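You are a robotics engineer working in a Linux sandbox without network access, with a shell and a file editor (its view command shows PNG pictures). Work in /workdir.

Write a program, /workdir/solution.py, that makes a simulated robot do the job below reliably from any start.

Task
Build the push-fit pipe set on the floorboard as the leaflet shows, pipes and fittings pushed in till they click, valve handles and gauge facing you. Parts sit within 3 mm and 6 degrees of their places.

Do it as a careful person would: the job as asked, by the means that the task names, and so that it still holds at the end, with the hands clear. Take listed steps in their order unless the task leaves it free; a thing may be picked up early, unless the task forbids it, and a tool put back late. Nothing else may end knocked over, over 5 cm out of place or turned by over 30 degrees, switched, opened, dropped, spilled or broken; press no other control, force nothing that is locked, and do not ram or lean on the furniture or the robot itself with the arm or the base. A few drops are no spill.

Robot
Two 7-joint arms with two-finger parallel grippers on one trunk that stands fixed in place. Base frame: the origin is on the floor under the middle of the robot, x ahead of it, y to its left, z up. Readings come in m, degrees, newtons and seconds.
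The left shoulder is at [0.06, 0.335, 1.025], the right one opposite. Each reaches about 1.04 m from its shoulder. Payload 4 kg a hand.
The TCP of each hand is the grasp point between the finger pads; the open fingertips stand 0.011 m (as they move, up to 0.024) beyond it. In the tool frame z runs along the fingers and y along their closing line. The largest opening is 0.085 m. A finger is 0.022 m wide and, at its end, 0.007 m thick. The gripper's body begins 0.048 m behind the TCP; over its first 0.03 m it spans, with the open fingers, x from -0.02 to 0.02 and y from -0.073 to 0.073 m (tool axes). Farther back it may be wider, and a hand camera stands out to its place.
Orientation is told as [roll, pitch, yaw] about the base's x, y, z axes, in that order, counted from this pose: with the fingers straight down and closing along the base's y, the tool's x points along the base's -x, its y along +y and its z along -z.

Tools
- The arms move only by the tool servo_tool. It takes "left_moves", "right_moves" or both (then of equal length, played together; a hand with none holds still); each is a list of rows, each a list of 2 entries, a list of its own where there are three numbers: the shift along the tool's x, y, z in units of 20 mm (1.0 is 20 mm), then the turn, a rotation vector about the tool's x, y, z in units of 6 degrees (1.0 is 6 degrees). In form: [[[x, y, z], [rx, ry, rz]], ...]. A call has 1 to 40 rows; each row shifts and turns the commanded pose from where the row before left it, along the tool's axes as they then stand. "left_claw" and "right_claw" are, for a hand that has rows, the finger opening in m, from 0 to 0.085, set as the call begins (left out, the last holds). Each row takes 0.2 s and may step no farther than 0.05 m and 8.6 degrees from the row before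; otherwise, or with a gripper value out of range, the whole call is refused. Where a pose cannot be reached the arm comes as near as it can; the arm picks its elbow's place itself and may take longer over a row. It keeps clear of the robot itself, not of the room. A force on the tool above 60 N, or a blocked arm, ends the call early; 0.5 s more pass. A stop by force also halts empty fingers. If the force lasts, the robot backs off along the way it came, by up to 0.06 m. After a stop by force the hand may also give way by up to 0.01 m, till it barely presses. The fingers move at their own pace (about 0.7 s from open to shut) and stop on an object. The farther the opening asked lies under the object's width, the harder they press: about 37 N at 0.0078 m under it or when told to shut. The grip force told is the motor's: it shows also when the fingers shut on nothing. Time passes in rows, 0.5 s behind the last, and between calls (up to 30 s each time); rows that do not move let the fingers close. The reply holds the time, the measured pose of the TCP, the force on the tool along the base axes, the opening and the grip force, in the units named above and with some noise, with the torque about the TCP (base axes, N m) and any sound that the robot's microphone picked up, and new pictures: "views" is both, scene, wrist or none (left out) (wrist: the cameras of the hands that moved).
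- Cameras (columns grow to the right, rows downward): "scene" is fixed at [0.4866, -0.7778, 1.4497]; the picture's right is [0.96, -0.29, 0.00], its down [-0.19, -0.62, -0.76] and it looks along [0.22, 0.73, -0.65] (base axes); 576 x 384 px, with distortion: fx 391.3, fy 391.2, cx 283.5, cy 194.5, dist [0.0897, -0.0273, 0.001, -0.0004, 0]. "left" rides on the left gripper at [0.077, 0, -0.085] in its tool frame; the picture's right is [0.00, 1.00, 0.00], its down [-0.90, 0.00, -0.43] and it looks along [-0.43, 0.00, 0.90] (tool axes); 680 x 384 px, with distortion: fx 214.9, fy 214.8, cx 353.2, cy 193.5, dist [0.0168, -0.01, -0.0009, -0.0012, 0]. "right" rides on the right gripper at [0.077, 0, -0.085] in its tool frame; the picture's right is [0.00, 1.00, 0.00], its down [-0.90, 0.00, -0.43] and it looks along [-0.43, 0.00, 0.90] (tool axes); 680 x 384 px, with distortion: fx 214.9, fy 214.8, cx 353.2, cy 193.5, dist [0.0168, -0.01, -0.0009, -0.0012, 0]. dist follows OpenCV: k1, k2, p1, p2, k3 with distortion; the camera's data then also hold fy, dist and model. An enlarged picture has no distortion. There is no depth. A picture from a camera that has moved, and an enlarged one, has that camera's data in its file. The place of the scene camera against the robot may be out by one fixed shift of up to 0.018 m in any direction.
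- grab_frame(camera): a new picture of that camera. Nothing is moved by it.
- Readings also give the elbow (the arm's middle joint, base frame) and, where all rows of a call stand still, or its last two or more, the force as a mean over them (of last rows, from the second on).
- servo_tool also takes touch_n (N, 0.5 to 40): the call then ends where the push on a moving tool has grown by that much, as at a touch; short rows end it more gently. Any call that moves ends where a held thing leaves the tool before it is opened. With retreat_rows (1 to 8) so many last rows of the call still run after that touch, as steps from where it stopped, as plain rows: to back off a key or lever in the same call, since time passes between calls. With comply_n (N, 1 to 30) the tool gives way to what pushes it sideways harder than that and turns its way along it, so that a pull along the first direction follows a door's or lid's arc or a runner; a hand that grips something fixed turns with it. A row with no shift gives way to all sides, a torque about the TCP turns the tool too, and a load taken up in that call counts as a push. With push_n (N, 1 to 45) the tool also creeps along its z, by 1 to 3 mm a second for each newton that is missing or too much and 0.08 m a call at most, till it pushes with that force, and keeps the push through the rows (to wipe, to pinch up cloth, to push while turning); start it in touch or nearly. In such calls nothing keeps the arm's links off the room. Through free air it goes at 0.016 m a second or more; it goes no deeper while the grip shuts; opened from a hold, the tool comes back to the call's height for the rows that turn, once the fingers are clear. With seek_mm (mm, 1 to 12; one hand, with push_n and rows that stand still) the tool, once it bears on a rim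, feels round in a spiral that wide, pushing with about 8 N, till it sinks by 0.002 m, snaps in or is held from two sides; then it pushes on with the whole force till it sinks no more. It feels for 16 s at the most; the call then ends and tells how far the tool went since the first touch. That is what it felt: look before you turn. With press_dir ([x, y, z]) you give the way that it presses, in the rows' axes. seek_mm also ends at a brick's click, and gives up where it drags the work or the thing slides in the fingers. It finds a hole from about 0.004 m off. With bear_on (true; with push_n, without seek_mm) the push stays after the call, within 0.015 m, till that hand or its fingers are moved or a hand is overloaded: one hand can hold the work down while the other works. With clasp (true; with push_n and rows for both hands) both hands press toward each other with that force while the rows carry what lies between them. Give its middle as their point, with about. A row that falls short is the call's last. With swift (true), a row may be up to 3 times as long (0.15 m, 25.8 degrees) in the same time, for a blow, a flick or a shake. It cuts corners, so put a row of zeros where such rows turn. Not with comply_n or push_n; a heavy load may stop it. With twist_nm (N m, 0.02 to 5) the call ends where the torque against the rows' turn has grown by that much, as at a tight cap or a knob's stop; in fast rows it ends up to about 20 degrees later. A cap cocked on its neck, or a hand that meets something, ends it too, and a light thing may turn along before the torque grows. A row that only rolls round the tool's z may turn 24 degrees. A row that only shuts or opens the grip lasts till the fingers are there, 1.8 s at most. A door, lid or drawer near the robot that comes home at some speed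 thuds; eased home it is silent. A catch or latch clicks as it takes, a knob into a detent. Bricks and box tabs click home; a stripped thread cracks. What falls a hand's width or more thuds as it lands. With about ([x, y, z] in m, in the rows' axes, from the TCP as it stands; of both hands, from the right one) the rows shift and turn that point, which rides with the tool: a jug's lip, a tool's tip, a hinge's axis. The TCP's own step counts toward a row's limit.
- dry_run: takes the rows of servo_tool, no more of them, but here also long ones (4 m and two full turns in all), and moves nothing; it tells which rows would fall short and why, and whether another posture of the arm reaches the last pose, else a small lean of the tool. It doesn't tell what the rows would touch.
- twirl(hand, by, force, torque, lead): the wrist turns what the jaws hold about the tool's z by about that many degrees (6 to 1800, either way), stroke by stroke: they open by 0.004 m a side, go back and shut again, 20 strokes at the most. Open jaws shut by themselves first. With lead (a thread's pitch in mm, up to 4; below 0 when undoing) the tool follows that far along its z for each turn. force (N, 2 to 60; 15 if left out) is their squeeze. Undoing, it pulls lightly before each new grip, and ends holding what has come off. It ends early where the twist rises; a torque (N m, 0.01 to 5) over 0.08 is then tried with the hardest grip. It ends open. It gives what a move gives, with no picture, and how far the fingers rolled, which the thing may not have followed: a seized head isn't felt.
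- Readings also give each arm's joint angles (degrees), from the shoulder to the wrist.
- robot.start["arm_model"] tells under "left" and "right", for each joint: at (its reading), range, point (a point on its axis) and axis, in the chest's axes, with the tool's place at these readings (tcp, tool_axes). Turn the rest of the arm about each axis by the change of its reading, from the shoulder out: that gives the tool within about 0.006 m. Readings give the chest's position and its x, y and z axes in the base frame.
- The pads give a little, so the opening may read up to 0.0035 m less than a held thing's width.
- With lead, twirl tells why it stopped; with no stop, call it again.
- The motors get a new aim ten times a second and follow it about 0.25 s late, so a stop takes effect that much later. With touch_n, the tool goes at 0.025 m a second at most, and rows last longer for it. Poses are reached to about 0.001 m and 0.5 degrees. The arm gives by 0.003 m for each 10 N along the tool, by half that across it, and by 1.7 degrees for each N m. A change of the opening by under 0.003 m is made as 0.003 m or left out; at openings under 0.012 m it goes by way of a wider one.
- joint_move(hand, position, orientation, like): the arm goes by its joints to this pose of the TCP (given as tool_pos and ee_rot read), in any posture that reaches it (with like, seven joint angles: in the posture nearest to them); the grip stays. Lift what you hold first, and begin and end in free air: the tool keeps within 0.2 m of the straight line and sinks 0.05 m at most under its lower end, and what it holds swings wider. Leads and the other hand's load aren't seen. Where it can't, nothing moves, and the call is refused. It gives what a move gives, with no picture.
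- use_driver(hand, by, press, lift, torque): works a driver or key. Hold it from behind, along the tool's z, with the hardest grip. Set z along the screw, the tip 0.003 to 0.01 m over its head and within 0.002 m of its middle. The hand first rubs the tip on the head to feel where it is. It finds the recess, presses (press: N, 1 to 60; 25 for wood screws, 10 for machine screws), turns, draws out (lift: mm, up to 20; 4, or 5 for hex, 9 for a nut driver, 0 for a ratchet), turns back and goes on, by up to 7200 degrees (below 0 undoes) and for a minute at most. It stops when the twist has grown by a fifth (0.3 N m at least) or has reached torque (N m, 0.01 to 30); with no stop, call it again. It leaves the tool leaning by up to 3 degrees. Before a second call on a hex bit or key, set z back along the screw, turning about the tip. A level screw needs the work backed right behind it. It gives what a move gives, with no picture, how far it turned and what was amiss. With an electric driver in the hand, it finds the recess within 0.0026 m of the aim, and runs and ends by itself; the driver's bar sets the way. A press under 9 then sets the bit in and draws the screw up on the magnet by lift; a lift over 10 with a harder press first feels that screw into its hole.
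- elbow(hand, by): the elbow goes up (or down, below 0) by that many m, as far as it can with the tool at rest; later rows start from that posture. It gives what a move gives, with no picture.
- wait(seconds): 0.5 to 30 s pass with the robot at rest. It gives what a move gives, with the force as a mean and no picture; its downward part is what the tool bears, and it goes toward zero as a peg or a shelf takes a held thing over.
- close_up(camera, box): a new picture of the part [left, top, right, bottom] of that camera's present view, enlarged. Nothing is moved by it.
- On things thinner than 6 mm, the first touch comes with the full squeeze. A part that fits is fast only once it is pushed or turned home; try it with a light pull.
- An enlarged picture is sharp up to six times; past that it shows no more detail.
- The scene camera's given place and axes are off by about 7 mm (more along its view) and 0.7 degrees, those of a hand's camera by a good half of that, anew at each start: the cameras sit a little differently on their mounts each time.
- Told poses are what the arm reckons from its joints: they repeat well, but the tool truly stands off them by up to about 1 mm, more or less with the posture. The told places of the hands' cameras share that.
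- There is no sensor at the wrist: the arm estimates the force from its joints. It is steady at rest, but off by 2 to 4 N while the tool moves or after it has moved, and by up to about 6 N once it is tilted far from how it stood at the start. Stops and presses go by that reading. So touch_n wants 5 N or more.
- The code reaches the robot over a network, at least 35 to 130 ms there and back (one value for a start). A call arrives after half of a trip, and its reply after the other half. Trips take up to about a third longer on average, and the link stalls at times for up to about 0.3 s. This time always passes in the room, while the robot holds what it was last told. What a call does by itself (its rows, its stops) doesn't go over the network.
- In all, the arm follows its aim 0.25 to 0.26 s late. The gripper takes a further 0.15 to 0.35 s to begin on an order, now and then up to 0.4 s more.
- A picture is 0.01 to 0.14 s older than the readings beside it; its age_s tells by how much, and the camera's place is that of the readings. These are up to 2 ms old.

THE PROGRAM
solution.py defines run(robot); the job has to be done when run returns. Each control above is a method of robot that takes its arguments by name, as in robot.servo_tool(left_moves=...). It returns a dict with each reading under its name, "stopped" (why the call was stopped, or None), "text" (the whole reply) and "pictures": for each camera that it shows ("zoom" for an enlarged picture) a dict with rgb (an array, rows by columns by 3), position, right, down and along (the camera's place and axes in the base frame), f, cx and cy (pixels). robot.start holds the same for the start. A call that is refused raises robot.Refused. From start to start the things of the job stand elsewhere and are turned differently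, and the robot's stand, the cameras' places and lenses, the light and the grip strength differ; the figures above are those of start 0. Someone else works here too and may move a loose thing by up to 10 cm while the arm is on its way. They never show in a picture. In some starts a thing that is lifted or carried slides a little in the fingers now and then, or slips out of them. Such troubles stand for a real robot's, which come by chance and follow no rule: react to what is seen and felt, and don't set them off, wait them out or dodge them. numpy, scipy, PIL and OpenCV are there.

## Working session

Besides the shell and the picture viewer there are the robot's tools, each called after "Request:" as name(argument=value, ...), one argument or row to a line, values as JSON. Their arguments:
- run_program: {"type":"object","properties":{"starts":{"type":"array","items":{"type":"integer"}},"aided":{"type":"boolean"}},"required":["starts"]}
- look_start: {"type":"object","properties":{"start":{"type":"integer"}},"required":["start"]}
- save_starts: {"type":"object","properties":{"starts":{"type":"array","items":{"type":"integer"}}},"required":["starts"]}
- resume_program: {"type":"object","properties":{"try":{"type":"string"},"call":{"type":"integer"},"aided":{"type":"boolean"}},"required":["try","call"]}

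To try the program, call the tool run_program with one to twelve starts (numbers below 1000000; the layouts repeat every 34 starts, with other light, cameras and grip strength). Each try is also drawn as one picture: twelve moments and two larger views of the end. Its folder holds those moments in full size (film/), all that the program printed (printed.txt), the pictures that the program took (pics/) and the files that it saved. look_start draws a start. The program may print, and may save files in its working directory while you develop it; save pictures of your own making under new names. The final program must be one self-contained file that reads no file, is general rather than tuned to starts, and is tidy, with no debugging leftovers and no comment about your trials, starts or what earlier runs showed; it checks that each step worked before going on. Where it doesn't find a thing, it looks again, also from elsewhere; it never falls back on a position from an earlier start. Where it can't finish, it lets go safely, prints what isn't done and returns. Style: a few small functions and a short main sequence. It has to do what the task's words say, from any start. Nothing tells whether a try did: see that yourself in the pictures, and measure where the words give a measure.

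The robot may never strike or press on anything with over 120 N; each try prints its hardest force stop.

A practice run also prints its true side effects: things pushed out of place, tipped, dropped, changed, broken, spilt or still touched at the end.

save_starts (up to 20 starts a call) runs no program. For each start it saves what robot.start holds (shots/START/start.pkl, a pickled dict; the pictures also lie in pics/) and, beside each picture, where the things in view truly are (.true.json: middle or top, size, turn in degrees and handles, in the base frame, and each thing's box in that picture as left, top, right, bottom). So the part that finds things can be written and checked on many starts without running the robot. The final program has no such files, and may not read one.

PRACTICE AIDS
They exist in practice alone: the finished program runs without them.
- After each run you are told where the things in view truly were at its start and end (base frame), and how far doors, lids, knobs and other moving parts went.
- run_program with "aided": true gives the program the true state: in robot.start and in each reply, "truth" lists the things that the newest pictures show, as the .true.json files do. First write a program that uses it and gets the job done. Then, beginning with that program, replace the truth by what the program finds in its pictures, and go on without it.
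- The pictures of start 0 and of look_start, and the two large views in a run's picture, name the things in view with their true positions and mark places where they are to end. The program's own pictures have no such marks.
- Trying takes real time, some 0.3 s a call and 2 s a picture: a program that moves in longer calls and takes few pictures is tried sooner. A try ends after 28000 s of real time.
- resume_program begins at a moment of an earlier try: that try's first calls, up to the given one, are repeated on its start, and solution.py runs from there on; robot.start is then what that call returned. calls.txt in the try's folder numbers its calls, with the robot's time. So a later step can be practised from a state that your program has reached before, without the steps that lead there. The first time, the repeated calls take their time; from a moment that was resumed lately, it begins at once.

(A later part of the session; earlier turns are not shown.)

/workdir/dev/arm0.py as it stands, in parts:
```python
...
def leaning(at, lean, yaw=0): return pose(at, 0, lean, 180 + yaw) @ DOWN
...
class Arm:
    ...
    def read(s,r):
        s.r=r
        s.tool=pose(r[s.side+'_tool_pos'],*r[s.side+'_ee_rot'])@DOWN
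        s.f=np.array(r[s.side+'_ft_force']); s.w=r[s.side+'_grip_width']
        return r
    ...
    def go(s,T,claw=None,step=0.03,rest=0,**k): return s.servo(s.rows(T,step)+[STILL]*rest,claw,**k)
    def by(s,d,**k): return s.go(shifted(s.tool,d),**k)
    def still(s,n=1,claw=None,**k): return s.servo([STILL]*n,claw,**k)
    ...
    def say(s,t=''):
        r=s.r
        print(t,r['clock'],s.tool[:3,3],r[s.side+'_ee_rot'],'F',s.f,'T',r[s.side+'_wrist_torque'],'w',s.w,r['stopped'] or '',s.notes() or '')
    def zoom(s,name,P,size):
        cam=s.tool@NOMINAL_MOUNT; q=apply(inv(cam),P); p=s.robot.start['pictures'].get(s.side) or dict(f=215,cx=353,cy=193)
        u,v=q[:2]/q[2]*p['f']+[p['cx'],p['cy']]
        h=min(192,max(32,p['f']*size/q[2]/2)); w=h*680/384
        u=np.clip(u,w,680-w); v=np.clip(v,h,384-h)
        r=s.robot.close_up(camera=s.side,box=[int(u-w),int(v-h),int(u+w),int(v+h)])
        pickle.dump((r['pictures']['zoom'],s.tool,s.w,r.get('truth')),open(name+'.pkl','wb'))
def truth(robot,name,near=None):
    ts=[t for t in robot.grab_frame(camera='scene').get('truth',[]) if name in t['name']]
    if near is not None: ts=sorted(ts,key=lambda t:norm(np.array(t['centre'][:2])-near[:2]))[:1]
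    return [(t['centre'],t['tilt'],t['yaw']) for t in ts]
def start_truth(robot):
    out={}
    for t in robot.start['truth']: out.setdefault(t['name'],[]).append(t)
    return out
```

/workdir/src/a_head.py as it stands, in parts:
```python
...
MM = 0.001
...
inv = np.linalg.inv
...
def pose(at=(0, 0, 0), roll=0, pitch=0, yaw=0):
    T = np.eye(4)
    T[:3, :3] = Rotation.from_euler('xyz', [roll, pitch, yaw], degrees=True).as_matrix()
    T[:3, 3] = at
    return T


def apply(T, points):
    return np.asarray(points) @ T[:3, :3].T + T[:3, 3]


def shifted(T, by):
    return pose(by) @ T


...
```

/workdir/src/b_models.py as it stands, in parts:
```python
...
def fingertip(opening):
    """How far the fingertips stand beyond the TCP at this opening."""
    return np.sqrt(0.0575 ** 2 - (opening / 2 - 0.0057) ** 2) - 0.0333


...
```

```bash
cd /workdir && cat > dev/e8.py <<'EOF'
HOLES=[np.array([0.705,-0.03+y,0.798]) for y in (0.118,0.043,-0.043,-0.118)]
def down(A): return (A.tool[:3,:3].T@[0,0,-1]).tolist()
def pick(A,P,G,d,up,yaw=0):
    T=pose(P,yaw=yaw)@G
    hi=shifted(T,[0,0,max(0.98-T[2,3],0.05)])
    A.go(shifted(A.tool,[0,0,max(0,0.98-A.tool[2,3])]))
    A.go(hi,claw=d+0.016); A.go(shifted(T,[0,0,0.03])); A.go(T,step=0.01,touch_n=8); A.say('  at'); A.still(1,claw=0); A.say('  grip')
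    A.by([0,0,0.04],step=0.01); A.by([0,0,up-0.04]); A.say('  lift')
def over(A,P,G):
    T=pose(P)@G
    A.go(shifted(T,[0,0,max(0.03,A.tool[2,3]-T[2,3])])); A.go(shifted(T,[0,0,0.015])); A.go(shifted(T,[0,0,0.004]),step=0.005,rest=1)
def foot(A,G): return (A.tool@inv(G))[:3,3]*1000
def push(A,G,n,**k):
    for i in range(3):
        A.still(10,push_n=n,press_dir=down(A),**k); A.say('  push %s'%foot(A,G))
        if 'heard' in A.r['text']: break
def leave(A,d):
    A.still(1,claw=d+0.012); A.say('  open'); A.by([0,0,0.05]); A.say('  up')
def run(robot):
    L=Arm(robot,'left'); R=Arm(robot,'right'); tr=start_truth(robot)
    L.read(robot.joint_move(hand='left',position=[0.6,0.3,1.0],orientation=[0,25,180]))
    R.read(robot.joint_move(hand='right',position=[0.55,-0.4,1.0],orientation=[0,25,180]))
    def at(t): return np.array([*t['centre'][:2],t['foot_top_z'][0]])
    tops=[]
    for k,(name,length,d) in enumerate([('thin red',0.088,0.015),('wide red',0.112,0.022),('wide blue',0.112,0.022),('thin blue',0.088,0.015)]):
        print(name); G=leaning((-0.002,0,length-0.012),25)
        pick(L,at(tr[name+' pipe'][0]),G,d,0.14); over(L,HOLES[k],G)
        L.by([0,0,-0.04],step=0.005,touch_n=8); L.say('  touch %s'%foot(L,G))
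        push(L,G,26,**([{},dict(comply_n=3),dict(seek_mm=3),{}][k])); leave(L,d); print(truth(robot,name))
        tops.append(HOLES[k]+[0,0,length-0.034])
    for A,sg in ((L,1),(R,-1)):
        if sg<0: L.by([0,0,0.05]); L.go(leaning((0.55,0.35,1.0),25))
        for k in ((0,1) if sg>0 else (3,2)):
            name,d=('thin pipe collar',0.041) if k in (0,3) else ('wide pipe collar',0.048)
            print(name); t=[t for t in tr[name] if t['centre'][1]*sg>0][0]
            th=25 if sg>0 else 35
            G=leaning((0,0,0),th); G=shifted(G,np.array([-0.002,0,0.0015])-apply(G,[-0.011,0,fingertip(d)]))
            pick(A,at(t),G,d,0.15); over(A,tops[k],G); A.zoom('collar%d'%k,tops[k],0.08)
            A.by([0,0,-0.1],step=0.005,touch_n=8); A.say('  touch %s'%foot(A,G))
            leave(A,d); A.by([0,0,0.05]); print(truth(robot,name,HOLES[k]))
    R.go(leaning((0.55,-0.4,1.0),25))
    for k in range(4):
        name,d=('thin pipe insert',0.0145) if k in (0,3) else ('wide pipe insert',0.0213)
        print(name); t=tr[name][k//2]
        G=leaning((0,0,0),25); G=shifted(G,np.array([-0.003,0,0.028-[0.006,0.006,0.004,0.004][k]])-apply(G,[-0.011,0,fingertip(d)]))
        pick(L,at(t),G,d,0.14); over(L,tops[k],G); L.zoom('ins%d'%k,tops[k],0.06)
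        L.by([0,0,-0.04],step=0.005,touch_n=8); L.say('  touch %s'%(foot(L,G)-tops[k]*1000)); print(truth(robot,name,HOLES[k]))
        if k%2==0: push(L,G,20)
        leave(L,d); print(truth(robot,name,HOLES[k]))
        L.zoom('insb%d'%k,tops[k],0.06)
        P=leaning((0,0,0),5); P=shifted(P,-apply(P,[0,0,fingertip(0)]))
        L.go(shifted(P,tops[k]+[0,0,0.02]),claw=0); L.by([0,0,-0.03],step=0.005,touch_n=6); L.say('  press %s'%(foot(L,P)-tops[k]*1000)); push(L,P,25)
        L.by([0,0,0.05]); print(truth(robot,name,HOLES[k]))
    L.go(leaning((0.55,0.35,1.0),25))
    for j,k in enumerate((0,3)):
        name,d='push-fit stop end',0.028; print(name)
        G=leaning((-0.002,0,0.028),25)
        pick(R,at(tr[name][j]),G,d,0.15); over(R,tops[k]+[0,0,0.003],G); R.zoom('stop%d'%k,tops[k],0.06)
        R.by([0,0,-0.04],step=0.005,touch_n=8); R.say('  touch %s'%(foot(R,G)-tops[k]*1000)); push(R,G,28); leave(R,d); print(truth(robot,name,HOLES[k]))
    for name,k in (('red service valve',1),('blue service valve',2)):
        print(name); t=tr[name][0]; d=0.035
        G=leaning((-0.002,0,0.070),25)
        pick(R,at(t),G,d,0.19,t['yaw']+90); over(R,tops[k]+[0,0,0.003],G); R.zoom('valve%d'%k,tops[k]+[0,0,0.05],0.08)
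        R.by([0,0,-0.04],step=0.005,touch_n=8); R.say('  touch %s'%(foot(R,G)-tops[k]*1000)); push(R,G,28); leave(R,d); print(truth(robot,name,HOLES[k]))
        vt=(R.tool@inv(G))[2,3]-0.05+0.072
    print('gauge',vt); G=leaning((-0.002,0,0.092),25); P=np.array([0.705,-0.03,vt])
    pick(R,np.array([0.82,-0.33,0.746]),G,0.043,0.21); over(R,P,G); R.zoom('gauge',P+[0,0,0.04],0.12)
    R.by([0,0,-0.04],step=0.005,touch_n=8); R.say('  touch %s'%(foot(R,G)-P*1000)); push(R,G,35); leave(R,0.043)
    R.go(leaning((0.55,-0.4,1.05),25))
    L.go(leaning((0.52,0.0,0.93),70)); L.zoom('end',[0.705,-0.03,0.9],0.3)
EOF
cat src/a_head.py src/b_models.py src/d_vision.py dev/arm0.py dev/e8.py > solution.py
```

```text
(no output)
```

Request:
run_program(
  starts=[1],
  aided=true,
)

```text
start 1: the program ran to its end; ended at 570 s after 322 calls; force stops 0; side effects: pf loop on the floor; picture: runs/014_start1/film.png
truly, at the start (base frame, m): thin pipe collar middle [0.724, 0.35, 0.745], turned -92.0 degrees; thin pipe insert middle [0.642, 0.267, 0.762], turned -90.0 degrees; wide pipe collar middle [0.607, -0.241, 0.745], turned -116.0 degrees; wide pipe insert middle [0.698, 0.197, 0.762], turned -90.0 degrees; wide pipe collar middle [0.604, 0.325, 0.745], turned -92.0 degrees; wide pipe insert middle [0.698, 0.267, 0.762], turned -90.0 degrees; thin pipe collar middle [0.624, -0.323, 0.745], turned -84.0 degrees; thin pipe insert middle [0.642, 0.197, 0.762], turned -90.0 degrees; thin red pipe middle [0.775, 0.225, 0.79], turned -90.0 degrees; push-fit stop end middle [0.567, -0.338, 0.755], turned -64.0 degrees; wide red pipe middle [0.835, 0.315, 0.802], turned -90.0 degrees; red service valve middle [0.709, -0.34, 0.776], turned -64.0 degrees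; wide blue pipe middle [0.835, 0.225, 0.802], turned -90.0 degrees; blue service valve middle [0.785, -0.175, 0.776], turned -104.0 degrees; thin blue pipe middle [0.775, 0.315, 0.79], turned -90.0 degrees; push-fit stop end middle [0.745, -0.46, 0.755], turned -70.0 degrees
truly, at the end (base frame, m): thin pipe collar middle [0.705, 0.088, 0.803], turned -92.0 degrees; thin pipe insert middle [0.705, 0.088, 0.84], turned -90.0 degrees; wide pipe collar middle [0.705, -0.073, 0.803], turned -115.0 degrees; wide pipe insert middle [0.706, 0.013, 0.864], turned -90.0 degrees; wide pipe collar middle [0.705, 0.012, 0.803], turned -92.0 degrees; thin pipe collar middle [0.705, -0.148, 0.803], turned -84.0 degrees; thin pipe insert middle [0.643, 0.194, 0.763], turned -91.0 degrees; thin red pipe middle [0.705, 0.088, 0.808], turned -90.0 degrees; push-fit stop end middle [0.636, -0.276, 0.755], turned -64.0 degrees; wide red pipe middle [0.705, 0.013, 0.82], turned -90.0 degrees; red service valve middle [0.709, 0.014, 0.905], turned -89.0 degrees; wide blue pipe middle [0.705, -0.073, 0.82], turned -91.0 degrees; blue service valve middle [0.698, -0.073, 0.892], turned -91.0 degrees; thin blue pipe middle [0.705, -0.148, 0.808], turned -90.0 degrees; push-fit stop end middle [0.705, -0.148, 0.85], turned -70.0 degrees; copper test loop middle [0.33, -0.239, 0.012], turned 86.0 degrees
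9.5] F [-0.8 -2.3  0.5] T [0.53, -0.07, 0.41] w 0.0349 stopped in row 3 (right hand): the force on the tool changed by as much as was asked; the commanded pose now lies on the row's line, as far along as the tool got ["stopped in row 3 (right hand): the force on the tool changed by as much as was asked; the commanded pose now lies on the row's line, as far along as the tool got"]
  push [715.6463 -71.9534 878.4167] 522.7 [ 0.7112 -0.0727  0.9483] [-0.7, 27.0, 179.5] F [ 3.7 -2.9 26.3] T [0.26, -0.03, 0.37] w 0.0349  
  push [707.2031 -72.9837 860.2415] 525.2 [ 0.7041 -0.0734  0.9302] [-0.4, 25.9, 179.4] F [-7.8 -6.3 26.6] T [0.27, 0.49, 0.22] w 0.0349  
  push [707.3252 -72.9849 860.047 ] 527.8 [ 0.7041 -0.0734  0.93  ] [-0.4, 26.0, 179.4] F [-8.4 -6.5 27.5] T [0.25, 0.42, 0.2] w 0.0349  
  open 529.8 [ 0.7033 -0.0733  0.9299] [-0.3, 26.2, 179.5] F [ 1.3 -2.3 -0.6] T [0.64, 0.22, 0.2] w 0.0468  
  up 530.8 [ 0.7039 -0.0731  0.9564] [-0.2, 25.0, 179.6] F [ 0.  -2.6 -0.7] T [0.54, -0.03, 0.21] w 0.0468  
[([0.698, -0.073, 0.892], 0, -89.0)]
gauge 0.9084003549618552
  at 538.0 [ 0.8182 -0.3296  0.8378] [0.0, 24.9, 180.0] F [ 0.1 -3.3  2.1] T [0.62, 0.03, 0.33] w 0.0588  
  grip 540.4 [ 0.8182 -0.3298  0.8378] [0.0, 25.0, -179.8] F [ 1.  -2.5  2.1] T [0.51, 0.15, 0.23] w 0.0428  
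  lift 543.9 [ 0.8186 -0.3303  1.0468] [0.0, 24.9, -179.8] F [-0.1 -2.8 -1.9] T [0.55, -0.08, 0.31] w 0.0428  
  touch [ 7.5726 -7.004  19.3193] 550.8 [ 0.7077 -0.0355  1.0196] [1.0, 26.8, 179.6] F [-2.  -3.2  3.2] T [0.51, 0.02, 0.41] w 0.0416 stopped in row 3 (right hand): the force on the tool changed by as much as was asked; the commanded pose now lies on the row's line, as far along as the tool got ["stopped in row 3 (right hand): the force on the tool changed by as much as was asked; the commanded pose now lies on the row's line, as far along as the tool got"]
  push [715.1424 -35.7046 927.0218] 553.4 [ 0.7085 -0.0349  1.0188] [0.5, 27.9, 179.4] F [-8.  -6.1 33.3] T [0.33, 0.43, 0.44] w 0.0416  
  push [715.3035 -35.6712 926.9326] 555.9 [ 0.7085 -0.035   1.0187] [0.4, 28.0, 179.3] F [-6.8 -5.7 33.2] T [0.38, 0.3, 0.37] w 0.0416  
  push [715.5023 -35.783  926.8326] 558.5 [ 0.7087 -0.0351  1.0186] [0.4, 28.0, 179.2] F [-8.1 -6.  33.7] T [0.36, 0.35, 0.36] w 0.0416  
  open 560.5 [ 0.7085 -0.035   1.0196] [1.0, 27.7, 179.5] F [-0.7 -3.5  0.5] T [0.73, -0.08, 0.44] w 0.0556  
  up 561.5 [ 0.709  -0.035   1.0371] [0.8, 26.8, 179.3] F [ 0.1 -1.5 -0.7] T [0.35, 0.08, 0.33] w 0.0556
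```

```bash
cd /workdir; sed -e 's/stopped in row \([0-9]*\) ([a-z]* hand): the force on the tool changed[^["]*/TOUCH\1 /g' -e 's/\["TOUCH[0-9]* "\]//' -e 's/ T \[[^]]*\]//' runs/014_start1/printed.txt | cut -c1-260 | head -190
```

```text
thin red
  at 20.5 [0.7727 0.2244 0.8227] [-0.1, 24.9, -180.0] F [1.6 0.7 1.2] w 0.0312  
  grip 21.9 [0.7727 0.2246 0.8226] [-0.1, 24.9, -180.0] F [1.8 0.8 1.3] w 0.0148  
  lift 24.8 [0.7715 0.2246 0.9625] [-0.1, 25.1, -179.9] F [ 1.   0.6 -0.9] w 0.0148  
  touch [705.0673  88.3033 765.8966] 31.4 [0.7032 0.0883 0.8419] [0.0, 24.9, -179.9] F [-1.   2.2  4.9] w 0.0148  
  push [705.1324  88.8254 764.7037] 33.9 [0.703  0.0887 0.8407] [-0.1, 25.1, -179.9] F [-9.9  6.6 26.5] w 0.0148  ['heard: snap']
  open 36.1 [0.7028 0.0888 0.8406] [0.0, 25.2, -179.9] F [ 0.4  0.7 -0.9] w 0.0267  
  up 37.1 [0.7025 0.0888 0.8699] [0.0, 25.1, -179.9] F [ 0.6  1.4 -0.2] w 0.0267  
[([0.705, 0.088, 0.808], 0, -90.0)]
wide red
  at 44.4 [0.8324 0.3143 0.8458] [0.1, 25.1, -179.9] F [0.8 0.5 0.6] w 0.0377  
  grip 45.7 [0.8335 0.3147 0.846 ] [-0.4, 24.9, 179.9] F [1.2 1.8 1.3] w 0.022  
  lift 48.8 [0.8329 0.315  0.986 ] [-0.5, 24.9, 179.8] F [ 1.   0.8 -1.3] w 0.022  
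  touch [704.9745  13.4597 765.5038] 56.6 [0.7028 0.0133 0.8655] [-0.1, 25.1, -180.0] F [1.6 1.5 4.8] w 0.022  
  push [706.4726  13.8    764.2213] 59.1 [0.7036 0.0138 0.8642] [0.0, 25.5, 180.0] F [-1.9  2.7 26.5] w 0.022  ['heard: snap']
  open 60.7 [0.7038 0.0138 0.8639] [0.0, 25.5, 180.0] F [ 0.  -0.2  0. ] w 0.0336  
  up 61.8 [0.7007 0.0156 0.8918] [-0.5, 24.5, 179.7] F [ 0.1 -0.5  0.1] w 0.0336  
[([0.705, 0.013, 0.82], 0, -90.0)]
wide blue
  at 68.6 [0.8327 0.2245 0.8455] [-0.3, 25.0, -179.7] F [ 1.3  0.9 -0.1] w 0.0377  
  grip 69.7 [0.8326 0.2247 0.8453] [0.2, 25.2, -179.5] F [ 1.5  0.6 -1. ] w 0.022  
  lift 72.7 [0.8328 0.2237 0.9851] [0.2, 25.1, -179.5] F [ 0.7  0.4 -1.5] w 0.022  
  touch [704.8257 -72.9435 764.4968] 80.6 [ 0.703  -0.0731  0.8645] [-0.1, 24.9, 179.9] F [1.3 2.6 3.9] w 0.022  
  push [704.5731 -72.6496 764.2214] 97.5 [ 0.7017 -0.0725  0.8642] [0.1, 25.5, -179.8] F [1.3 3.  7.2] w 0.022  ['the left tool went since the first touch: [-0.0012, 0.0008, -0.0001]']
  push [703.9819 -72.3993 764.1422] 114.3 [ 0.7006 -0.0714  0.8641] [0.6, 25.8, 179.3] F [ 3.6 -1.6  6.6] w 0.022  ['the left tool went since the first touch: [-0.0012, 0.001, -0.0001]']
  push [702.9996 -72.2834 764.272 ] 131.0 [ 0.6991 -0.0705  0.8642] [1.1, 26.1, 179.6] F [ 5.3 -4.3  7. ] w 0.022  ['the left tool went since the first touch: [-0.0016, 0.0008, -0.0001]']
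  open 132.4 [ 0.6989 -0.0708  0.8644] [0.9, 26.0, 179.5] F [ 0.8 -0.9 -0.3] w 0.0336  
  up 133.3 [ 0.6967 -0.0674  0.9051] [-0.2, 24.7, 179.9] F [ 0.6  0.6 -0.2] w 0.0336  
[([0.705, -0.073, 0.821], 0, -92.0)]
thin blue
  at 141.2 [0.7731 0.3154 0.8218] [-0.2, 25.0, 179.9] F [ 1.6 -0.7  1.1] w 0.0308  
  grip 142.6 [0.7728 0.3155 0.8216] [0.1, 25.1, 179.9] F [ 0.6 -0.3  1.2] w 0.0148  
  lift 145.5 [0.7724 0.3156 0.9619] [0.1, 25.0, 180.0] F [ 0.9  1.  -0.2] w 0.0148  
  touch [ 705.4981 -147.4608  764.8119] 155.1 [ 0.7031 -0.1477  0.8408] [-0.2, 25.3, 179.9] F [-0.5  0.4  1.9] w 0.0148  
  push [ 705.7957 -147.5902  763.6251] 157.7 [ 0.703  -0.1476  0.8396] [0.0, 25.6, -179.8] F [-9.2  7.5 25.7] w 0.0148  ['heard: snap']
  open 160.4 [ 0.7035 -0.1468  0.8402] [0.2, 25.2, -179.8] F [ 0.2 -1.3 -1.5] w 0.0267  
  up 161.7 [ 0.7029 -0.1479  0.8638] [-0.1, 25.1, 180.0] F [ 1.3  0.8 -0.2] w 0.0267  
[([0.705, -0.148, 0.808], 0, -90.0)]
thin pipe collar
  at 171.4 [0.722  0.35   0.7647] [-0.2, 24.8, 179.8] F [1.1 0.3 1.2] w 0.0568  
  grip 173.1 [0.722  0.35   0.7652] [-0.2, 24.9, 179.8] F [1.  0.6 1.2] w 0.0407  
  lift 176.0 [0.7221 0.3507 0.9161] [-0.2, 24.8, 179.8] F [1.2 0.  0. ] w 0.0407  
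  touch [704.4393  88.1598 797.2744] 184.2 [0.703  0.0882 0.8236] [0.1, 25.0, -179.9] F [ 1.2  0.6 -1. ] w 0.0407 TOUCH15 
  open 185.3 [0.703  0.0882 0.8235] [0.1, 25.0, -179.9] F [ 1.3  0.1 -1.7] w 0.0536  
  up 186.2 [0.7035 0.0884 0.8731] [0.1, 25.0, -179.8] F [ 2.5  0.  -1.8] w 0.0536  
[([0.705, 0.087, 0.803], 0, -92.0)]
wide pipe collar
  at 194.4 [0.6028 0.3253 0.7654] [0.3, 24.9, -179.8] F [0.8 1.3 0.7] w 0.0648  
  grip 196.3 [0.6031 0.3254 0.7653] [0.3, 24.8, -179.8] F [ 0.7 -0.1  0.6] w 0.048  
  lift 199.5 [0.603 0.326 0.916] [0.2, 24.9, -179.8] F [ 1.   1.9 -1.8] w 0.048  
  touch [705.1502  13.1199 801.4267] 208.6 [0.7042 0.0132 0.8268] [0.2, 24.9, -179.9] F [-0.5  2.9  1.9] w 0.048 TOUCH18 
  open 209.8 [0.7033 0.013  0.8269] [0.2, 24.9, -179.9] F [0.7 2.1 0.5] w 0.0608  
  up 210.9 [0.7038 0.0133 0.8766] [0.2, 24.9, -179.8] F [ 1.4  0.5 -0.9] w 0.0608  
[([0.705, 0.012, 0.803], 0, -92.0)]
thin pipe collar
  at 222.2 [ 0.6178 -0.3235  0.7654] [0.2, 34.6, -179.9] F [ 1.5 -3.6 -0.6] w 0.0573  
  grip 224.1 [ 0.618  -0.3234  0.7658] [0.2, 34.6, -179.9] F [ 1.6 -2.7 -0.5] w 0.0407  
  lift 227.0 [ 0.618  -0.3235  0.9165] [0.2, 34.5, -179.9] F [-0.7 -3.8 -0.4] w 0.0407  
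  touch [ 704.4498 -147.4914  798.0747] 234.6 [ 0.6986 -0.1476  0.8241] [-0.3, 35.2, 179.8] F [ 1.  -3.3  1.8] w 0.0407 TOUCH14 
  open 235.8 [ 0.6986 -0.1476  0.824 ] [-0.1, 34.7, 180.0] F [ 0.6 -2.7  0.8] w 0.0536  
  up 236.7 [ 0.6992 -0.1482  0.8741] [-0.1, 34.7, 180.0] F [-0.3 -3.3 -0.6] w 0.0536  
[([0.705, -0.148, 0.803], 0, -84.0)]
wide pipe collar
  at 243.9 [ 0.6013 -0.2411  0.7646] [0.0, 34.8, 179.9] F [-0.5 -3.9  1.8] w 0.0644  
  grip 245.8 [ 0.6013 -0.241   0.7649] [0.0, 34.8, 179.9] F [-0.6 -3.6  1.6] w 0.0476  
  lift 248.7 [ 0.6009 -0.2409  0.9153] [-0.1, 34.8, 179.9] F [-0.4 -3.1 -0.6] w 0.0476  
  touch [705.0983 -72.9584 798.0256] 257.1 [ 0.6999 -0.0731  0.8232] [-0.3, 35.1, -179.8] F [-0.2 -1.8  1.5] w 0.0476 TOUCH19 
  open 258.3 [ 0.6996 -0.0723  0.8232] [-0.3, 35.0, -179.7] F [-0.5 -1.7  1.3] w 0.0603  
  up 259.2 [ 0.6993 -0.0729  0.8731] [-0.3, 35.0, -179.7] F [-0.3 -4.1 -0.3] w 0.0603  
[([0.705, -0.073, 0.803], 0, -115.0)]
thin pipe insert
  at 269.2 [0.6381 0.2677 0.7966] [-0.2, 24.8, -180.0] F [ 1.1  0.6 -0.5] w 0.0304  
  grip 270.4 [0.6381 0.2678 0.7966] [-0.2, 24.9, -180.0] F [ 1.3  0.5 -0.6] w 0.0144  
  lift 273.3 [0.6381 0.2675 0.9368] [-0.1, 24.8, -180.0] F [-0.6  0.5 -0.5] w 0.0144  
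  touch [ -0.351    0.7849 -24.7624] 280.1 [0.7014 0.0887 0.8758] [-0.1, 25.0, -179.9] F [0.9 1.  1.1] w 0.0144 TOUCH9 
[([0.705, 0.087, 0.842], 1, -90.0)]
  push [705.4575  88.4197 826.8742] 282.8 [0.7017 0.0884 0.8754] [0.0, 25.6, -179.7] F [-5.5  4.6 19.6] w 0.0144  
  push [705.5575  88.4131 826.8742] 285.3 [0.7018 0.0884 0.8754] [0.0, 25.6, -179.8] F [-5.9  4.8 20. ] w 0.0144  
  push [705.6422  88.3134 826.7808] 287.9 [0.7018 0.0883 0.8753] [0.0, 25.7, -179.8] F [-5.9  4.8 19.8] w 0.0144  
  open 289.9 [0.7011 0.0888 0.8757] [0.0, 25.7, -179.8] F [ 1.1 -0.4  0.3] w 0.0267  
  up 290.8 [0.7017 0.0884 0.9091] [0.2, 25.2, -179.7] F [1.7 1.7 0.2] w 0.0267  
[([0.705, 0.088, 0.84], 0, -90.0)]
  press [ 0.2597 -0.4583  1.9637] 294.1 [0.7033 0.0875 0.8778] [-0.1, 4.7, 180.0] F [ 1.4 -0.1  0. ] w 0.0 TOUCH7 
  push [706.1508  87.1165 853.4895] 296.6 [0.7039 0.0872 0.8773] [0.2, 5.4, -180.0] F [-5.4  2.5 25.3] w 0.0  
  push [706.2508  87.1165 853.4895] 299.2 [0.704  0.0872 0.8773] [0.2, 5.4, -180.0] F [-5.4  2.4 25.2] w 0.0  
  push [706.3508  87.2165 853.4895] 301.7 [0.7041 0.0873 0.8773] [0.2, 5.4, -180.0] F [-5.1  2.5 25.2] w 0.0  
[([0.705, 0.088, 0.84], 0, -90.0)]
wide pipe insert
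  at 310.4 [0.6944 0.1967 0.7959] [0.0, 25.0, -180.0] F [1.  1.  0.4] w 0.0368  
  grip 311.6 [0.6944 0.197  0.7969] [0.0, 25.0, -179.5] F [1.5 1.  0.6] w 0.0211  
  lift 314.5 [0.6944 0.1975 0.9369] [0.0, 24.9, -179.5] F [ 1.   1.3 -1.5] w 0.0211  
  touch [  0.4365   0.7578 -24.0764] 321.1 [0.7021 0.0136 0.9003] [-0.2, 25.2, 180.0] F [ 0.1  0.5 -0.9] w 0.0211 TOUCH9 
[([0.705, 0.013, 0.866], 0, -91.0)]
  open 322.3 [0.7013 0.0122 0.9002] [-0.2, 25.2, 180.0] F [ 0.8  0.4 -1.4] w 0.0336  
  up 323.4 [0.7015 0.0128 0.95  ] [-0.2, 25.2, 180.0] F [ 0.9 -0.7 -0.2] w 0.0336  
[([0.705, 0.012, 0.864], 0, -91.0)]
  press [ 0.5261 -0.6037  2.5779] 326.9 [0.7034 0.0124 0.9024] [0.0, 5.1, 179.9] F [0.8 0.3 1.1] w 0.0 TOUCH7 
  push [705.6675  12.3495 878.083 ] 329.4 [0.7035 0.0126 0.9019] [0.6, 5.2, 180.0] F [-5.6  3.9 24.7] w 0.0  
  push [705.709   12.1078 877.7872] 332.0 [0.7035 0.0124 0.9016] [0.7, 5.3, 180.0] F [-5.5  3.  25.1] w 0.0  
  push [705.809   12.2078 877.8872] 334.5 [0.7036 0.0125 0.9017] [0.7, 5.3, 180.0] F [-5.4  2.9 25.2] w 0.0  
[([0.705, 0.012, 0.864], 0, -91.0)]
wide pipe insert
  at 345.3 [0.6948 0.2676 0.798 ] [0.0, 25.0, -179.8] F [0.7 2.  0.6] w 0.0368  
  grip 346.7 [0.6948 0.2676 0.7979] [0.0, 25.0, -179.8] F [0.6 2.  0.4] w 0.0211  
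  lift 349.6 [0.695  0.2675 0.9395] [0.1, 25.0, -179.8] F [1.3 0.5 0.2] w 0.0211  
  touch [  1.1062  -0.4587 -24.7578] 357.5 [ 0.7025 -0.0732  0.9016] [0.3, 25.5, 179.8] F [ 0.8 -0.8  2. ] w 0.0211 TOUCH9 
[([0.705, -0.074, 0.866], 1, -90.0)]
  push [707.2703 -73.1529 849.8617] 360.1 [ 0.7034 -0.0729  0.9002] [0.3, 25.8, 179.9] F [-4.   4.  20.5] w 0.0209  ['heard: snap']
  open 362.3 [ 0.7034 -0.0738  0.9036] [0.2, 25.8, 179.9] F [ 2.2  0.1 -0.6] w 0.0328  
  up 363.4 [ 0.7025 -0.0727  0.9308] [-0.1, 25.1, 179.7] F [ 1.   0.1 -0.3] w 0.0328  
[([0.705, -0.073, 0.864], 0, -92.0)]
  press [ 2.1273 -0.4835  3.6552] 367.3 [ 0.7024 -0.0734  0.9031] [0.2, 11.4, -180.0] F [ 0.8 -0.3  0.3] w 0.0 TOUCH7 
  push [707.4134 -73.3669 879.1175] 369.9 [ 0.7024 -0.073   0.9025] [0.9, 12.1, -179.9] F [-5.3  3.3 25.6] w 0.0  
  push [707.5134 -73.5669 879.1175] 372.4 [ 0.7025 -0.0732  0.9025] [0.9, 12.1, -179.9] F [-5.2  3.3 25.4] w 0.0  
  push [707.6134 -73.6669 879.1175] 375.0 [ 0.7026 -0.0733  0.9025] [0.9, 12.1, -179.9] F [-5.2  3.3 25.2] w 0.0  
[([0.705, -0.073, 0.864], 0, -92.0)]
thin pipe insert
  at 386.1 [0.6384 0.1972 0.7979] [0.0, 24.9, -179.9] F [ 1.8  0.9 -0.4] w 0.0308  
  grip 388.1 [0.6394 0.1952 0.803 ] [0.2, 25.2, -179.9] F [1.5 0.5 0.2] w 0.0 stopped in row 1 (left hand): the held thing left the tool; the commanded pose is now the measured one ['stopped in row 1 (left hand): the held thing left the tool; the commanded pos
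  lift 391.1 [0.6396 0.1954 0.9424] [0.2, 25.2, -179.9] F [ 1.   0.4 -0.8] w 0.0  
  touch [  1.0839   0.502  -27.9788] 399.0 [ 0.7031 -0.1474  0.8746] [0.1, 24.7, 179.7] F [1.9 1.8 0.3] w 0.0 TOUCH9 
[([0.705, 0.088, 0.84], 0, -90.0)]
  open 400.4 [ 0.7019 -0.1477  0.8748] [0.1, 24.7, 179.6] F [1.1 0.2 0.5] w 0.0267  
  up 402.1 [ 0.7019 -0.1481  0.9231] [0.1, 24.6, 179.6] F [0.3 0.5 0.2] w 0.0267  
[([0.705, 0.088, 0.84], 0, -90.0)]
  press [ 3.7488 -0.0568 14.0019] 405.4 [ 0.7001 -0.148   0.8883] [0.1, 21.2, 179.9] F [1.6 0.8 1.8] w 0.0  
  push [ 712.8528 -148.702   851.7059] 407.9 [ 0.7037 -0.1484  0.8738] [0.8, 22.5, -179.8] F [-4.2  5.1 22.8] w 0.0  
  push [ 713.1918 -148.6275  851.5225] 410.5 [ 0.704  -0.1483  0.8736] [0.9, 22.6, -179.7] F [-5.1  5.7 24.9] w 0.0  
  push [ 713.3918 -148.4858  851.5219] 413.0 [ 0.7042 -0.1482  0.8736] [0.8, 22.6, -179.7] F [-5.4  5.7 24.8] w 0.0  
[([0.705, 0.088, 0.84], 0, -90.0)]
push-fit stop end
  at 424.3 [ 0.565  -0.3377  0.7679] [-0.1, 25.2, -179.9] F [-0.1 -1.5  1. ] w 0.0444  
  grip 426.2 [ 0.565  -0.3376  0.7681] [-0.1, 25.2, -179.8] F [-0.1 -1.5  1. ] w 0.0  
  lift 429.2 [ 0.5644 -0.3383  0.9187] [-0.1, 25.2, -179.9] F [ 0.6 -1.7  0.7] w 0.0  
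  touch [ 0.4489 -0.1964  1.7035] 436.4 [0.7034 0.0878 0.8817] [0.0, 25.1, -179.9] F [-0.5 -2.7  1.9] w 0.0 TOUCH5 
  push [706.2395  88.4246 853.0358] 439.0 [0.7038 0.0882 0.881 ] [-0.5, 25.9, 179.9] F [-9.3 -7.9 27.8] w 0.0  
  push [706.0882  88.3702 853.0405] 441.5 [0.7036 0.0881 0.881 ] [-0.6, 26.0, 179.9] F [-8.4 -7.  28.4] w 0.0  
  push [706.1882  88.3702 853.0405] 444.1 [0.7037 0.0881 0.881 ] [-0.6, 26.0, 179.9] F [-8.4 -7.  28.4] w 0.0  
  open 446.3 [0.7038 0.0876 0.8814] [-0.6, 26.0, 179.9] F [-0.1 -2.5 -0.7] w 0.04  
  up 447.2 [0.7035 0.0874 0.9052] [-0.1, 25.0, 179.6] F [-1.9 -3.1 -0.1] w 0.04  
[([0.636, -0.276, 0.755], 0, -64.0)]
push-fit stop end
  at 456.7 [ 0.743  -0.4603  0.7681] [0.2, 24.8, -179.8] F [-0.2 -1.6 -0.3] w 0.044  
  grip 458.3 [ 0.743  -0.4597  0.7672] [0.2, 24.8, 179.8] F [-0.8 -1.9  0.3] w 0.0276  
  lift 461.2 [ 0.7427 -0.46    0.9177] [0.2, 24.7, 179.8] F [-0.5 -2.7  0.4] w 0.0276  
  touch [  0.2489   0.1    -16.7965] 468.5 [ 0.7032 -0.1479  0.8632] [0.0, 25.1, 180.0] F [-1.2 -3.1  1. ] w 0.0276 TOUCH8 
  push [ 705.7908 -147.8669  833.831 ] 471.1 [ 0.7034 -0.148   0.8618] [-0.3, 25.8, 179.9] F [-11.   -6.5  28.7] w 0.0276  ['heard: snap']
  open 473.1 [ 0.7029 -0.1481  0.8617] [-0.1, 25.3, 180.0] F [-0.6 -2.9  0.4] w 0.0405  
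  up 474.0 [ 0.7026 -0.1487  0.89  ] [-0.1, 25.3, -180.0] F [-0.2 -1.2 -1.8] w 0.0405  
[([0.705, -0.148, 0.85], 0, -70.0)]
red service valve
  at 480.7 [ 0.7078 -0.341   0.8101] [-0.4, 25.0, -154.3] F [ 0.2 -3.2  1.6] w 0.0512  
  grip 482.5 [ 0.7078 -0.341   0.81  ] [-0.4, 25.0, -154.3] F [-0.3 -3.2  1.9] w 0.0349  
  lift 485.8 [ 0.7077 -0.3395  1.0002] [-0.4, 24.9, -154.3] F [-0.4 -2.   0.9] w 0.0349  
  touch [ 0.3    -0.4878  2.3001] 492.6 [0.7033 0.0124 0.9483] [-0.1, 25.0, -180.0] F [ 0.4 -2.8  0.3] w 0.0349 TOUCH4 
  push [713.4759  13.1295 875.8909] 495.1 [0.7094 0.0128 0.9458] [-0.3, 26.7, 179.9] F [ 3.6 -3.4 25.9] w 0.0349  
  push [715.4638  13.2408 875.1217] 497.8 [0.7109 0.0128 0.945 ] [-0.4, 27.1, 179.9] F [ 5.7 -3.7 27. ] w 0.0349  
  push [715.4418  13.2411 875.1138] 500.4 [0.711  0.0128 0.945 ] [-0.4, 27.0, 179.9] F [ 5.8 -3.6 27.2] w 0.0349  
  open 502.3 [0.7116 0.013  0.9444] [-0.4, 26.9, 179.9] F [-0.2 -2.9  1.1] w 0.0468  
  up 503.4 [0.7043 0.0132 0.9669] [0.3, 25.0, -179.8] F [-0.5 -2.2  2. ] w 0.0468  
[([0.71, 0.013, 0.905], 20, -90.0)]
blue service valve
  at 509.7 [ 0.7837 -0.1749  0.8133] [-0.5, 24.8, 165.7] F [-0.8 -3.3  4.9] w 0.0508  
  grip 511.5 [ 0.7836 -0.1751  0.8135] [-0.4, 24.9, 165.9] F [ 0.3 -2.6  4.5] w 0.0349  
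  lift 514.8 [ 0.7823 -0.1745  1.0002] [-0.2, 24.9, 165.9] F [-0.2 -2.3 -1.3] w 0.0349  
  touch [-0.019   0.5324  5.898 ] 520.1 [ 0.7031 -0.0729  0.9519] [-0.4, 24.9, 179.5] F [-0.8 -2.3  0.5] w 0.0349 TOUCH3 
  push [715.6463 -71.9534 878.4167] 522.7 [ 0.7112 -0.0727  0.9483] [-0.7, 27.0, 179.5] F [ 3.7 -2.9 26.3] w 0.0349  
  push [707.2031 -72.9837 860.2415] 525.2 [ 0.7041 -0.0734  0.9302] [-0.4, 25.9, 179.4] F [-7.8 -6.3 26.6] w 0.0349  
  push [707.3252 -72.9849 860.047 ] 527.8 [ 0.7041 -0.0734  0.93  ] [-0.4, 26.0, 179.4] F [-8.4 -6.5 27.5] w 0.0349  
  open 529.8 [ 0.7033 -0.0733  0.9299] [-0.3, 26.2, 179.5] F [ 1.3 -2.3 -0.6] w 0.0468  
  up 530.8 [ 0.7039 -0.0731  0.9564] [-0.2, 25.0, 179.6] F [ 0.  -2.6 -0.7] w 0.0468  
[([0.698, -0.073, 0.892], 0, -89.0)]
gauge 0.9084003549618552
  at 538.0 [ 0.8182 -0.3296  0.8378] [0.0, 24.9, 180.0] F [ 0.1 -3.3  2.1] w 0.0588  
  grip 540.4 [ 0.8182 -0.3298  0.8378] [0.0, 25.0, -179.8] F [ 1.  -2.5  2.1] w 0.0428  
  lift 543.9 [ 0.8186 -0.3303  1.0468] [0.0, 24.9, -179.8] F [-0.1 -2.8 -1.9] w 0.0428  
  touch [ 7.5726 -7.004  19.3193] 550.8 [ 0.7077 -0.0355  1.0196] [1.0, 26.8, 179.6] F [-2.  -3.2  3.2] w 0.0416 TOUCH3 
  push [715.1424 -35.7046 927.0218] 553.4 [ 0.7085 -0.0349  1.0188] [0.5, 27.9, 179.4] F [-8.  -6.1 33.3] w 0.0416  
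  push [715.3035 -35.6712 926.9326] 555.9 [ 0.7085 -0.035   1.0187] [0.4, 28.0, 179.3] F [-6.8 -5.7 33.2] w 0.0416  
  push [715.5023 -35.783  926.8326] 558.5 [ 0.7087 -0.0351  1.0186] [0.4, 28.0, 179.2] F [-8.1 -6.  33.7] w 0.0416  
  open 560.5 [ 0.7085 -0.035   1.0196] [1.0, 27.7, 179.5] F [-0.7 -3.5  0.5] w 0.0556  
  up 561.5 [ 0.709  -0.035   1.0371] [0.8, 26.8, 179.3] F [ 0.1 -1.5 -0.7] w 0.0556  
```

View /workdir/runs/014_start1/film.png

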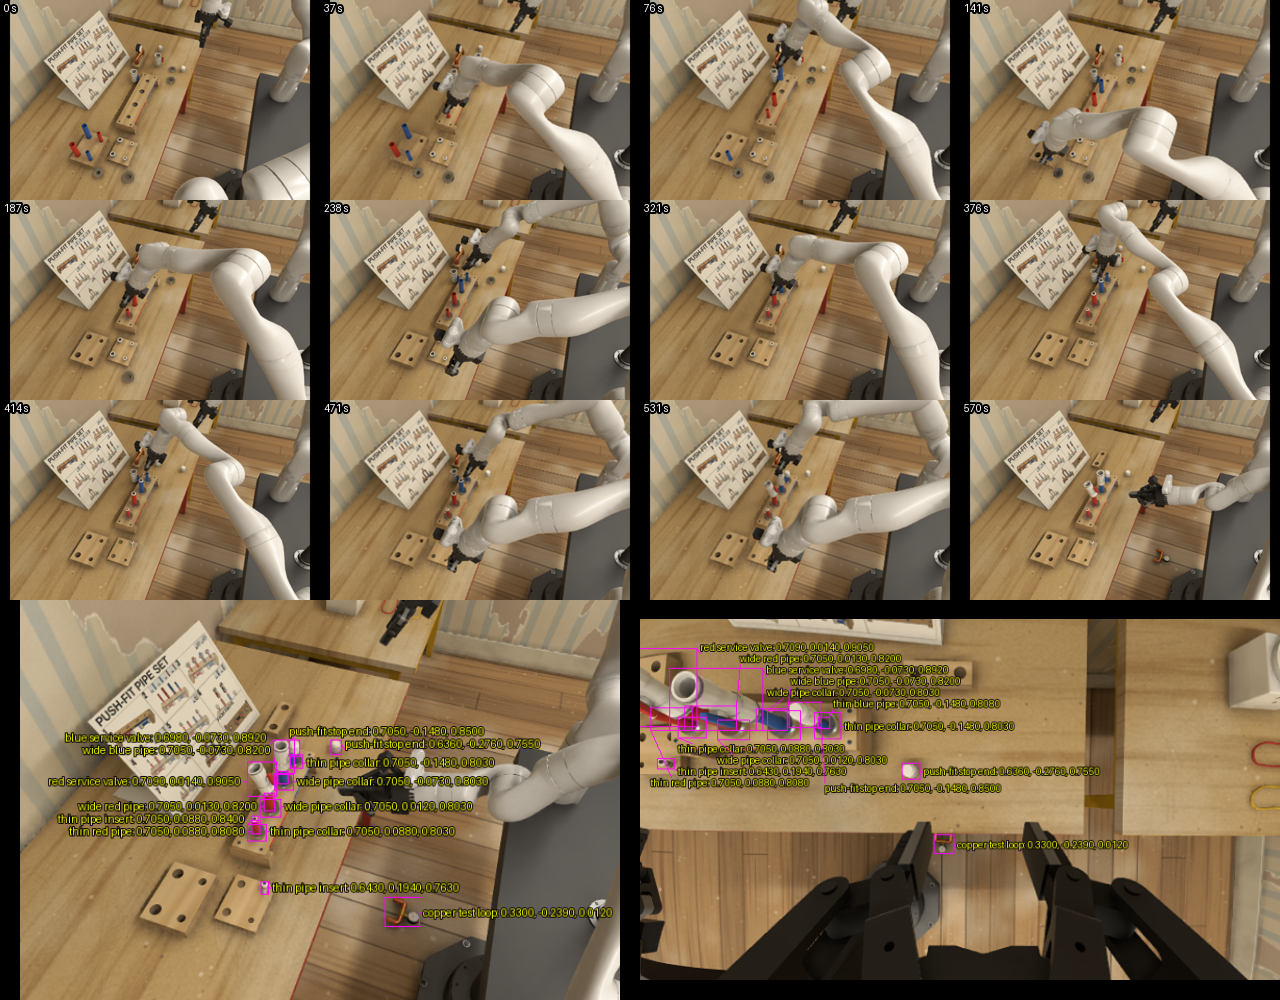

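```bash
cd /workdir && grep -n -E " (161.7|161.8|474.0|474.1|260\.[0-9]|26[1-4]\.[0-9]) s" runs/014_start1/calls.txt; python3 - <<'EOF'
s=open('/workdir/dev/e8.py').read()
head=s[:s.index('def run(robot)')].replace("A.say('  at'); ","").replace("; A.say('  lift')","")
head+='''
def tolerance(A,G,P,offs,deep=0.012):
    out=[]
    for o in offs:
        over(A,P+np.r_[o,0]*MM,G); A.by([0,0,-deep-0.004],step=0.005,touch_n=6)
        out.append((o,np.round(foot(A,G)-P*1000,1).tolist(),bool(A.r['stopped']))); print('   tol',out[-1],A.f)
        A.by([0,0,0.03],step=0.01)
def relax(A,G):
    A.still(5,push_n=1,press_dir=down(A),comply_n=2); A.say('  relax %s'%foot(A,G))
tops=[HOLES[k]+[0,0,l-0.034] for k,l in enumerate((0.088,0.112,0.112,0.088))]
'''
open('/workdir/dev/e9h.py','w').write(head)
EOF
cat > dev/e9.py <<'EOF'
def run(robot):
    L=Arm(robot,'left'); R=Arm(robot,'right'); R.read(robot.wait(seconds=0.5)); L.read(R.r)
    name,d='push-fit stop end',0.028; k=0
    G=leaning((-0.002,0,0.028),25); P=tops[k]+[0,0,0.002]
    pick(R,np.array([0.636,-0.276,0.74]),G,d,0.17)
    tolerance(R,G,P,[(1.5,0),(-2,0),(0,2.5),(3,0)]); over(R,P,G)
    R.by([0,0,-0.04],step=0.005,touch_n=8); R.say('  touch %s'%(foot(R,G)-tops[k]*1000)); push(R,G,28,comply_n=3); relax(R,G); leave(R,d); print(truth(robot,name,HOLES[k]))
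    name,k,d='red service valve',1,0.035; P=tops[k]+[0,0,0.002]
    print(truth(robot,name))
    R.go(leaning((0.7,-0.34,0.98),25)); R.go(leaning((0.7,-0.34,0.87),25,26),rest=2); R.zoom('v',[0.709,-0.34,0.79],0.08)
    G=leaning((-0.002,0,0.070),25)
    pick(R,np.array([0.709+0.0063,-0.34+0.0031,0.74]),G,d,0.19,26)
    R.zoom('vh',apply(R.tool@inv(G),[0,0,0.05]),0.07)
    tolerance(R,G,P,[(1.5,0),(-2,0),(0,2.5),(3,0)]); over(R,P,G)
    R.by([0,0,-0.04],step=0.005,touch_n=8); R.say('  touch %s'%(foot(R,G)-tops[k]*1000)); push(R,G,28,comply_n=3); relax(R,G); leave(R,d); print(truth(robot,name,HOLES[k]))
    name,k='blue service valve',2; P=tops[k]+[0,0,0.002]
    pick(R,np.array([0.785+0.0068,-0.175-0.0017,0.74]),G,d,0.2,-14); over(R,P,G)
    R.by([0,0,-0.04],step=0.005,touch_n=8); R.say('  touch %s'%(foot(R,G)-tops[k]*1000)); push(R,G,28,comply_n=3); relax(R,G); vt=foot(R,G)[2]/1000+0.072; leave(R,d); print(truth(robot,name,HOLES[k]))
    print('gauge',vt); G=leaning((-0.002,0,0.092),25); P=np.array([0.705,-0.03,vt])
    R.by([0,0,0.05]); R.go(leaning((0.66,-0.03,0.99),25),rest=2); R.zoom('vv',P,0.1)
    R.go(leaning((0.72,-0.33,0.99),25)); R.go(leaning((0.72,-0.33,0.87),25),rest=2); R.zoom('g',[0.82,-0.33,0.8],0.13)
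    pick(R,np.array([0.82,-0.33,0.746]),G,0.043,0.21); R.zoom('gh',apply(R.tool@inv(G),[0,0,0.05]),0.1)
    tolerance(R,G,P,[(1.5,0),(-2,0),(0,2.5)]); over(R,P,G)
    R.by([0,0,-0.04],step=0.005,touch_n=8); R.say('  touch %s'%(foot(R,G)-P*1000)); push(R,G,40,comply_n=3); relax(R,G); leave(R,0.043)
    print(robot.grab_frame(camera='scene')['truth'])
    R.go(leaning((0.55,-0.03,1.05),25))
    R.go(leaning((0.52,-0.03,0.85),80),rest=2); R.zoom('end',[0.705,-0.03,0.9],0.27); R.zoom('end1',[0.705,0.04,0.87],0.13);R.zoom('end2',[0.705,-0.03,0.97],0.13)
EOF
cat src/a_head.py src/b_models.py src/d_vision.py dev/arm0.py dev/e9h.py dev/e9.py > solution.py
sed -i "s/r\['stopped'\] or '',s.notes() or ''/(r['stopped'] or '')[:50],[n for n in s.notes() if not n.startswith('stopped')] or ''/" dev/arm0.py;  cat src/a_head.py src/b_models.py src/d_vision.py dev/arm0.py dev/e9h.py dev/e9.py > solution.py
```

```text
63:63 161.7 s servo_tool
64:64 161.8 s grab_frame
129:129 260.2 s servo_tool
130:130 260.2 s grab_frame
131:131 263.4 s servo_tool
132:132 264.2 s servo_tool
265:265 474.0 s servo_tool
266:266 474.1 s grab_frame
```

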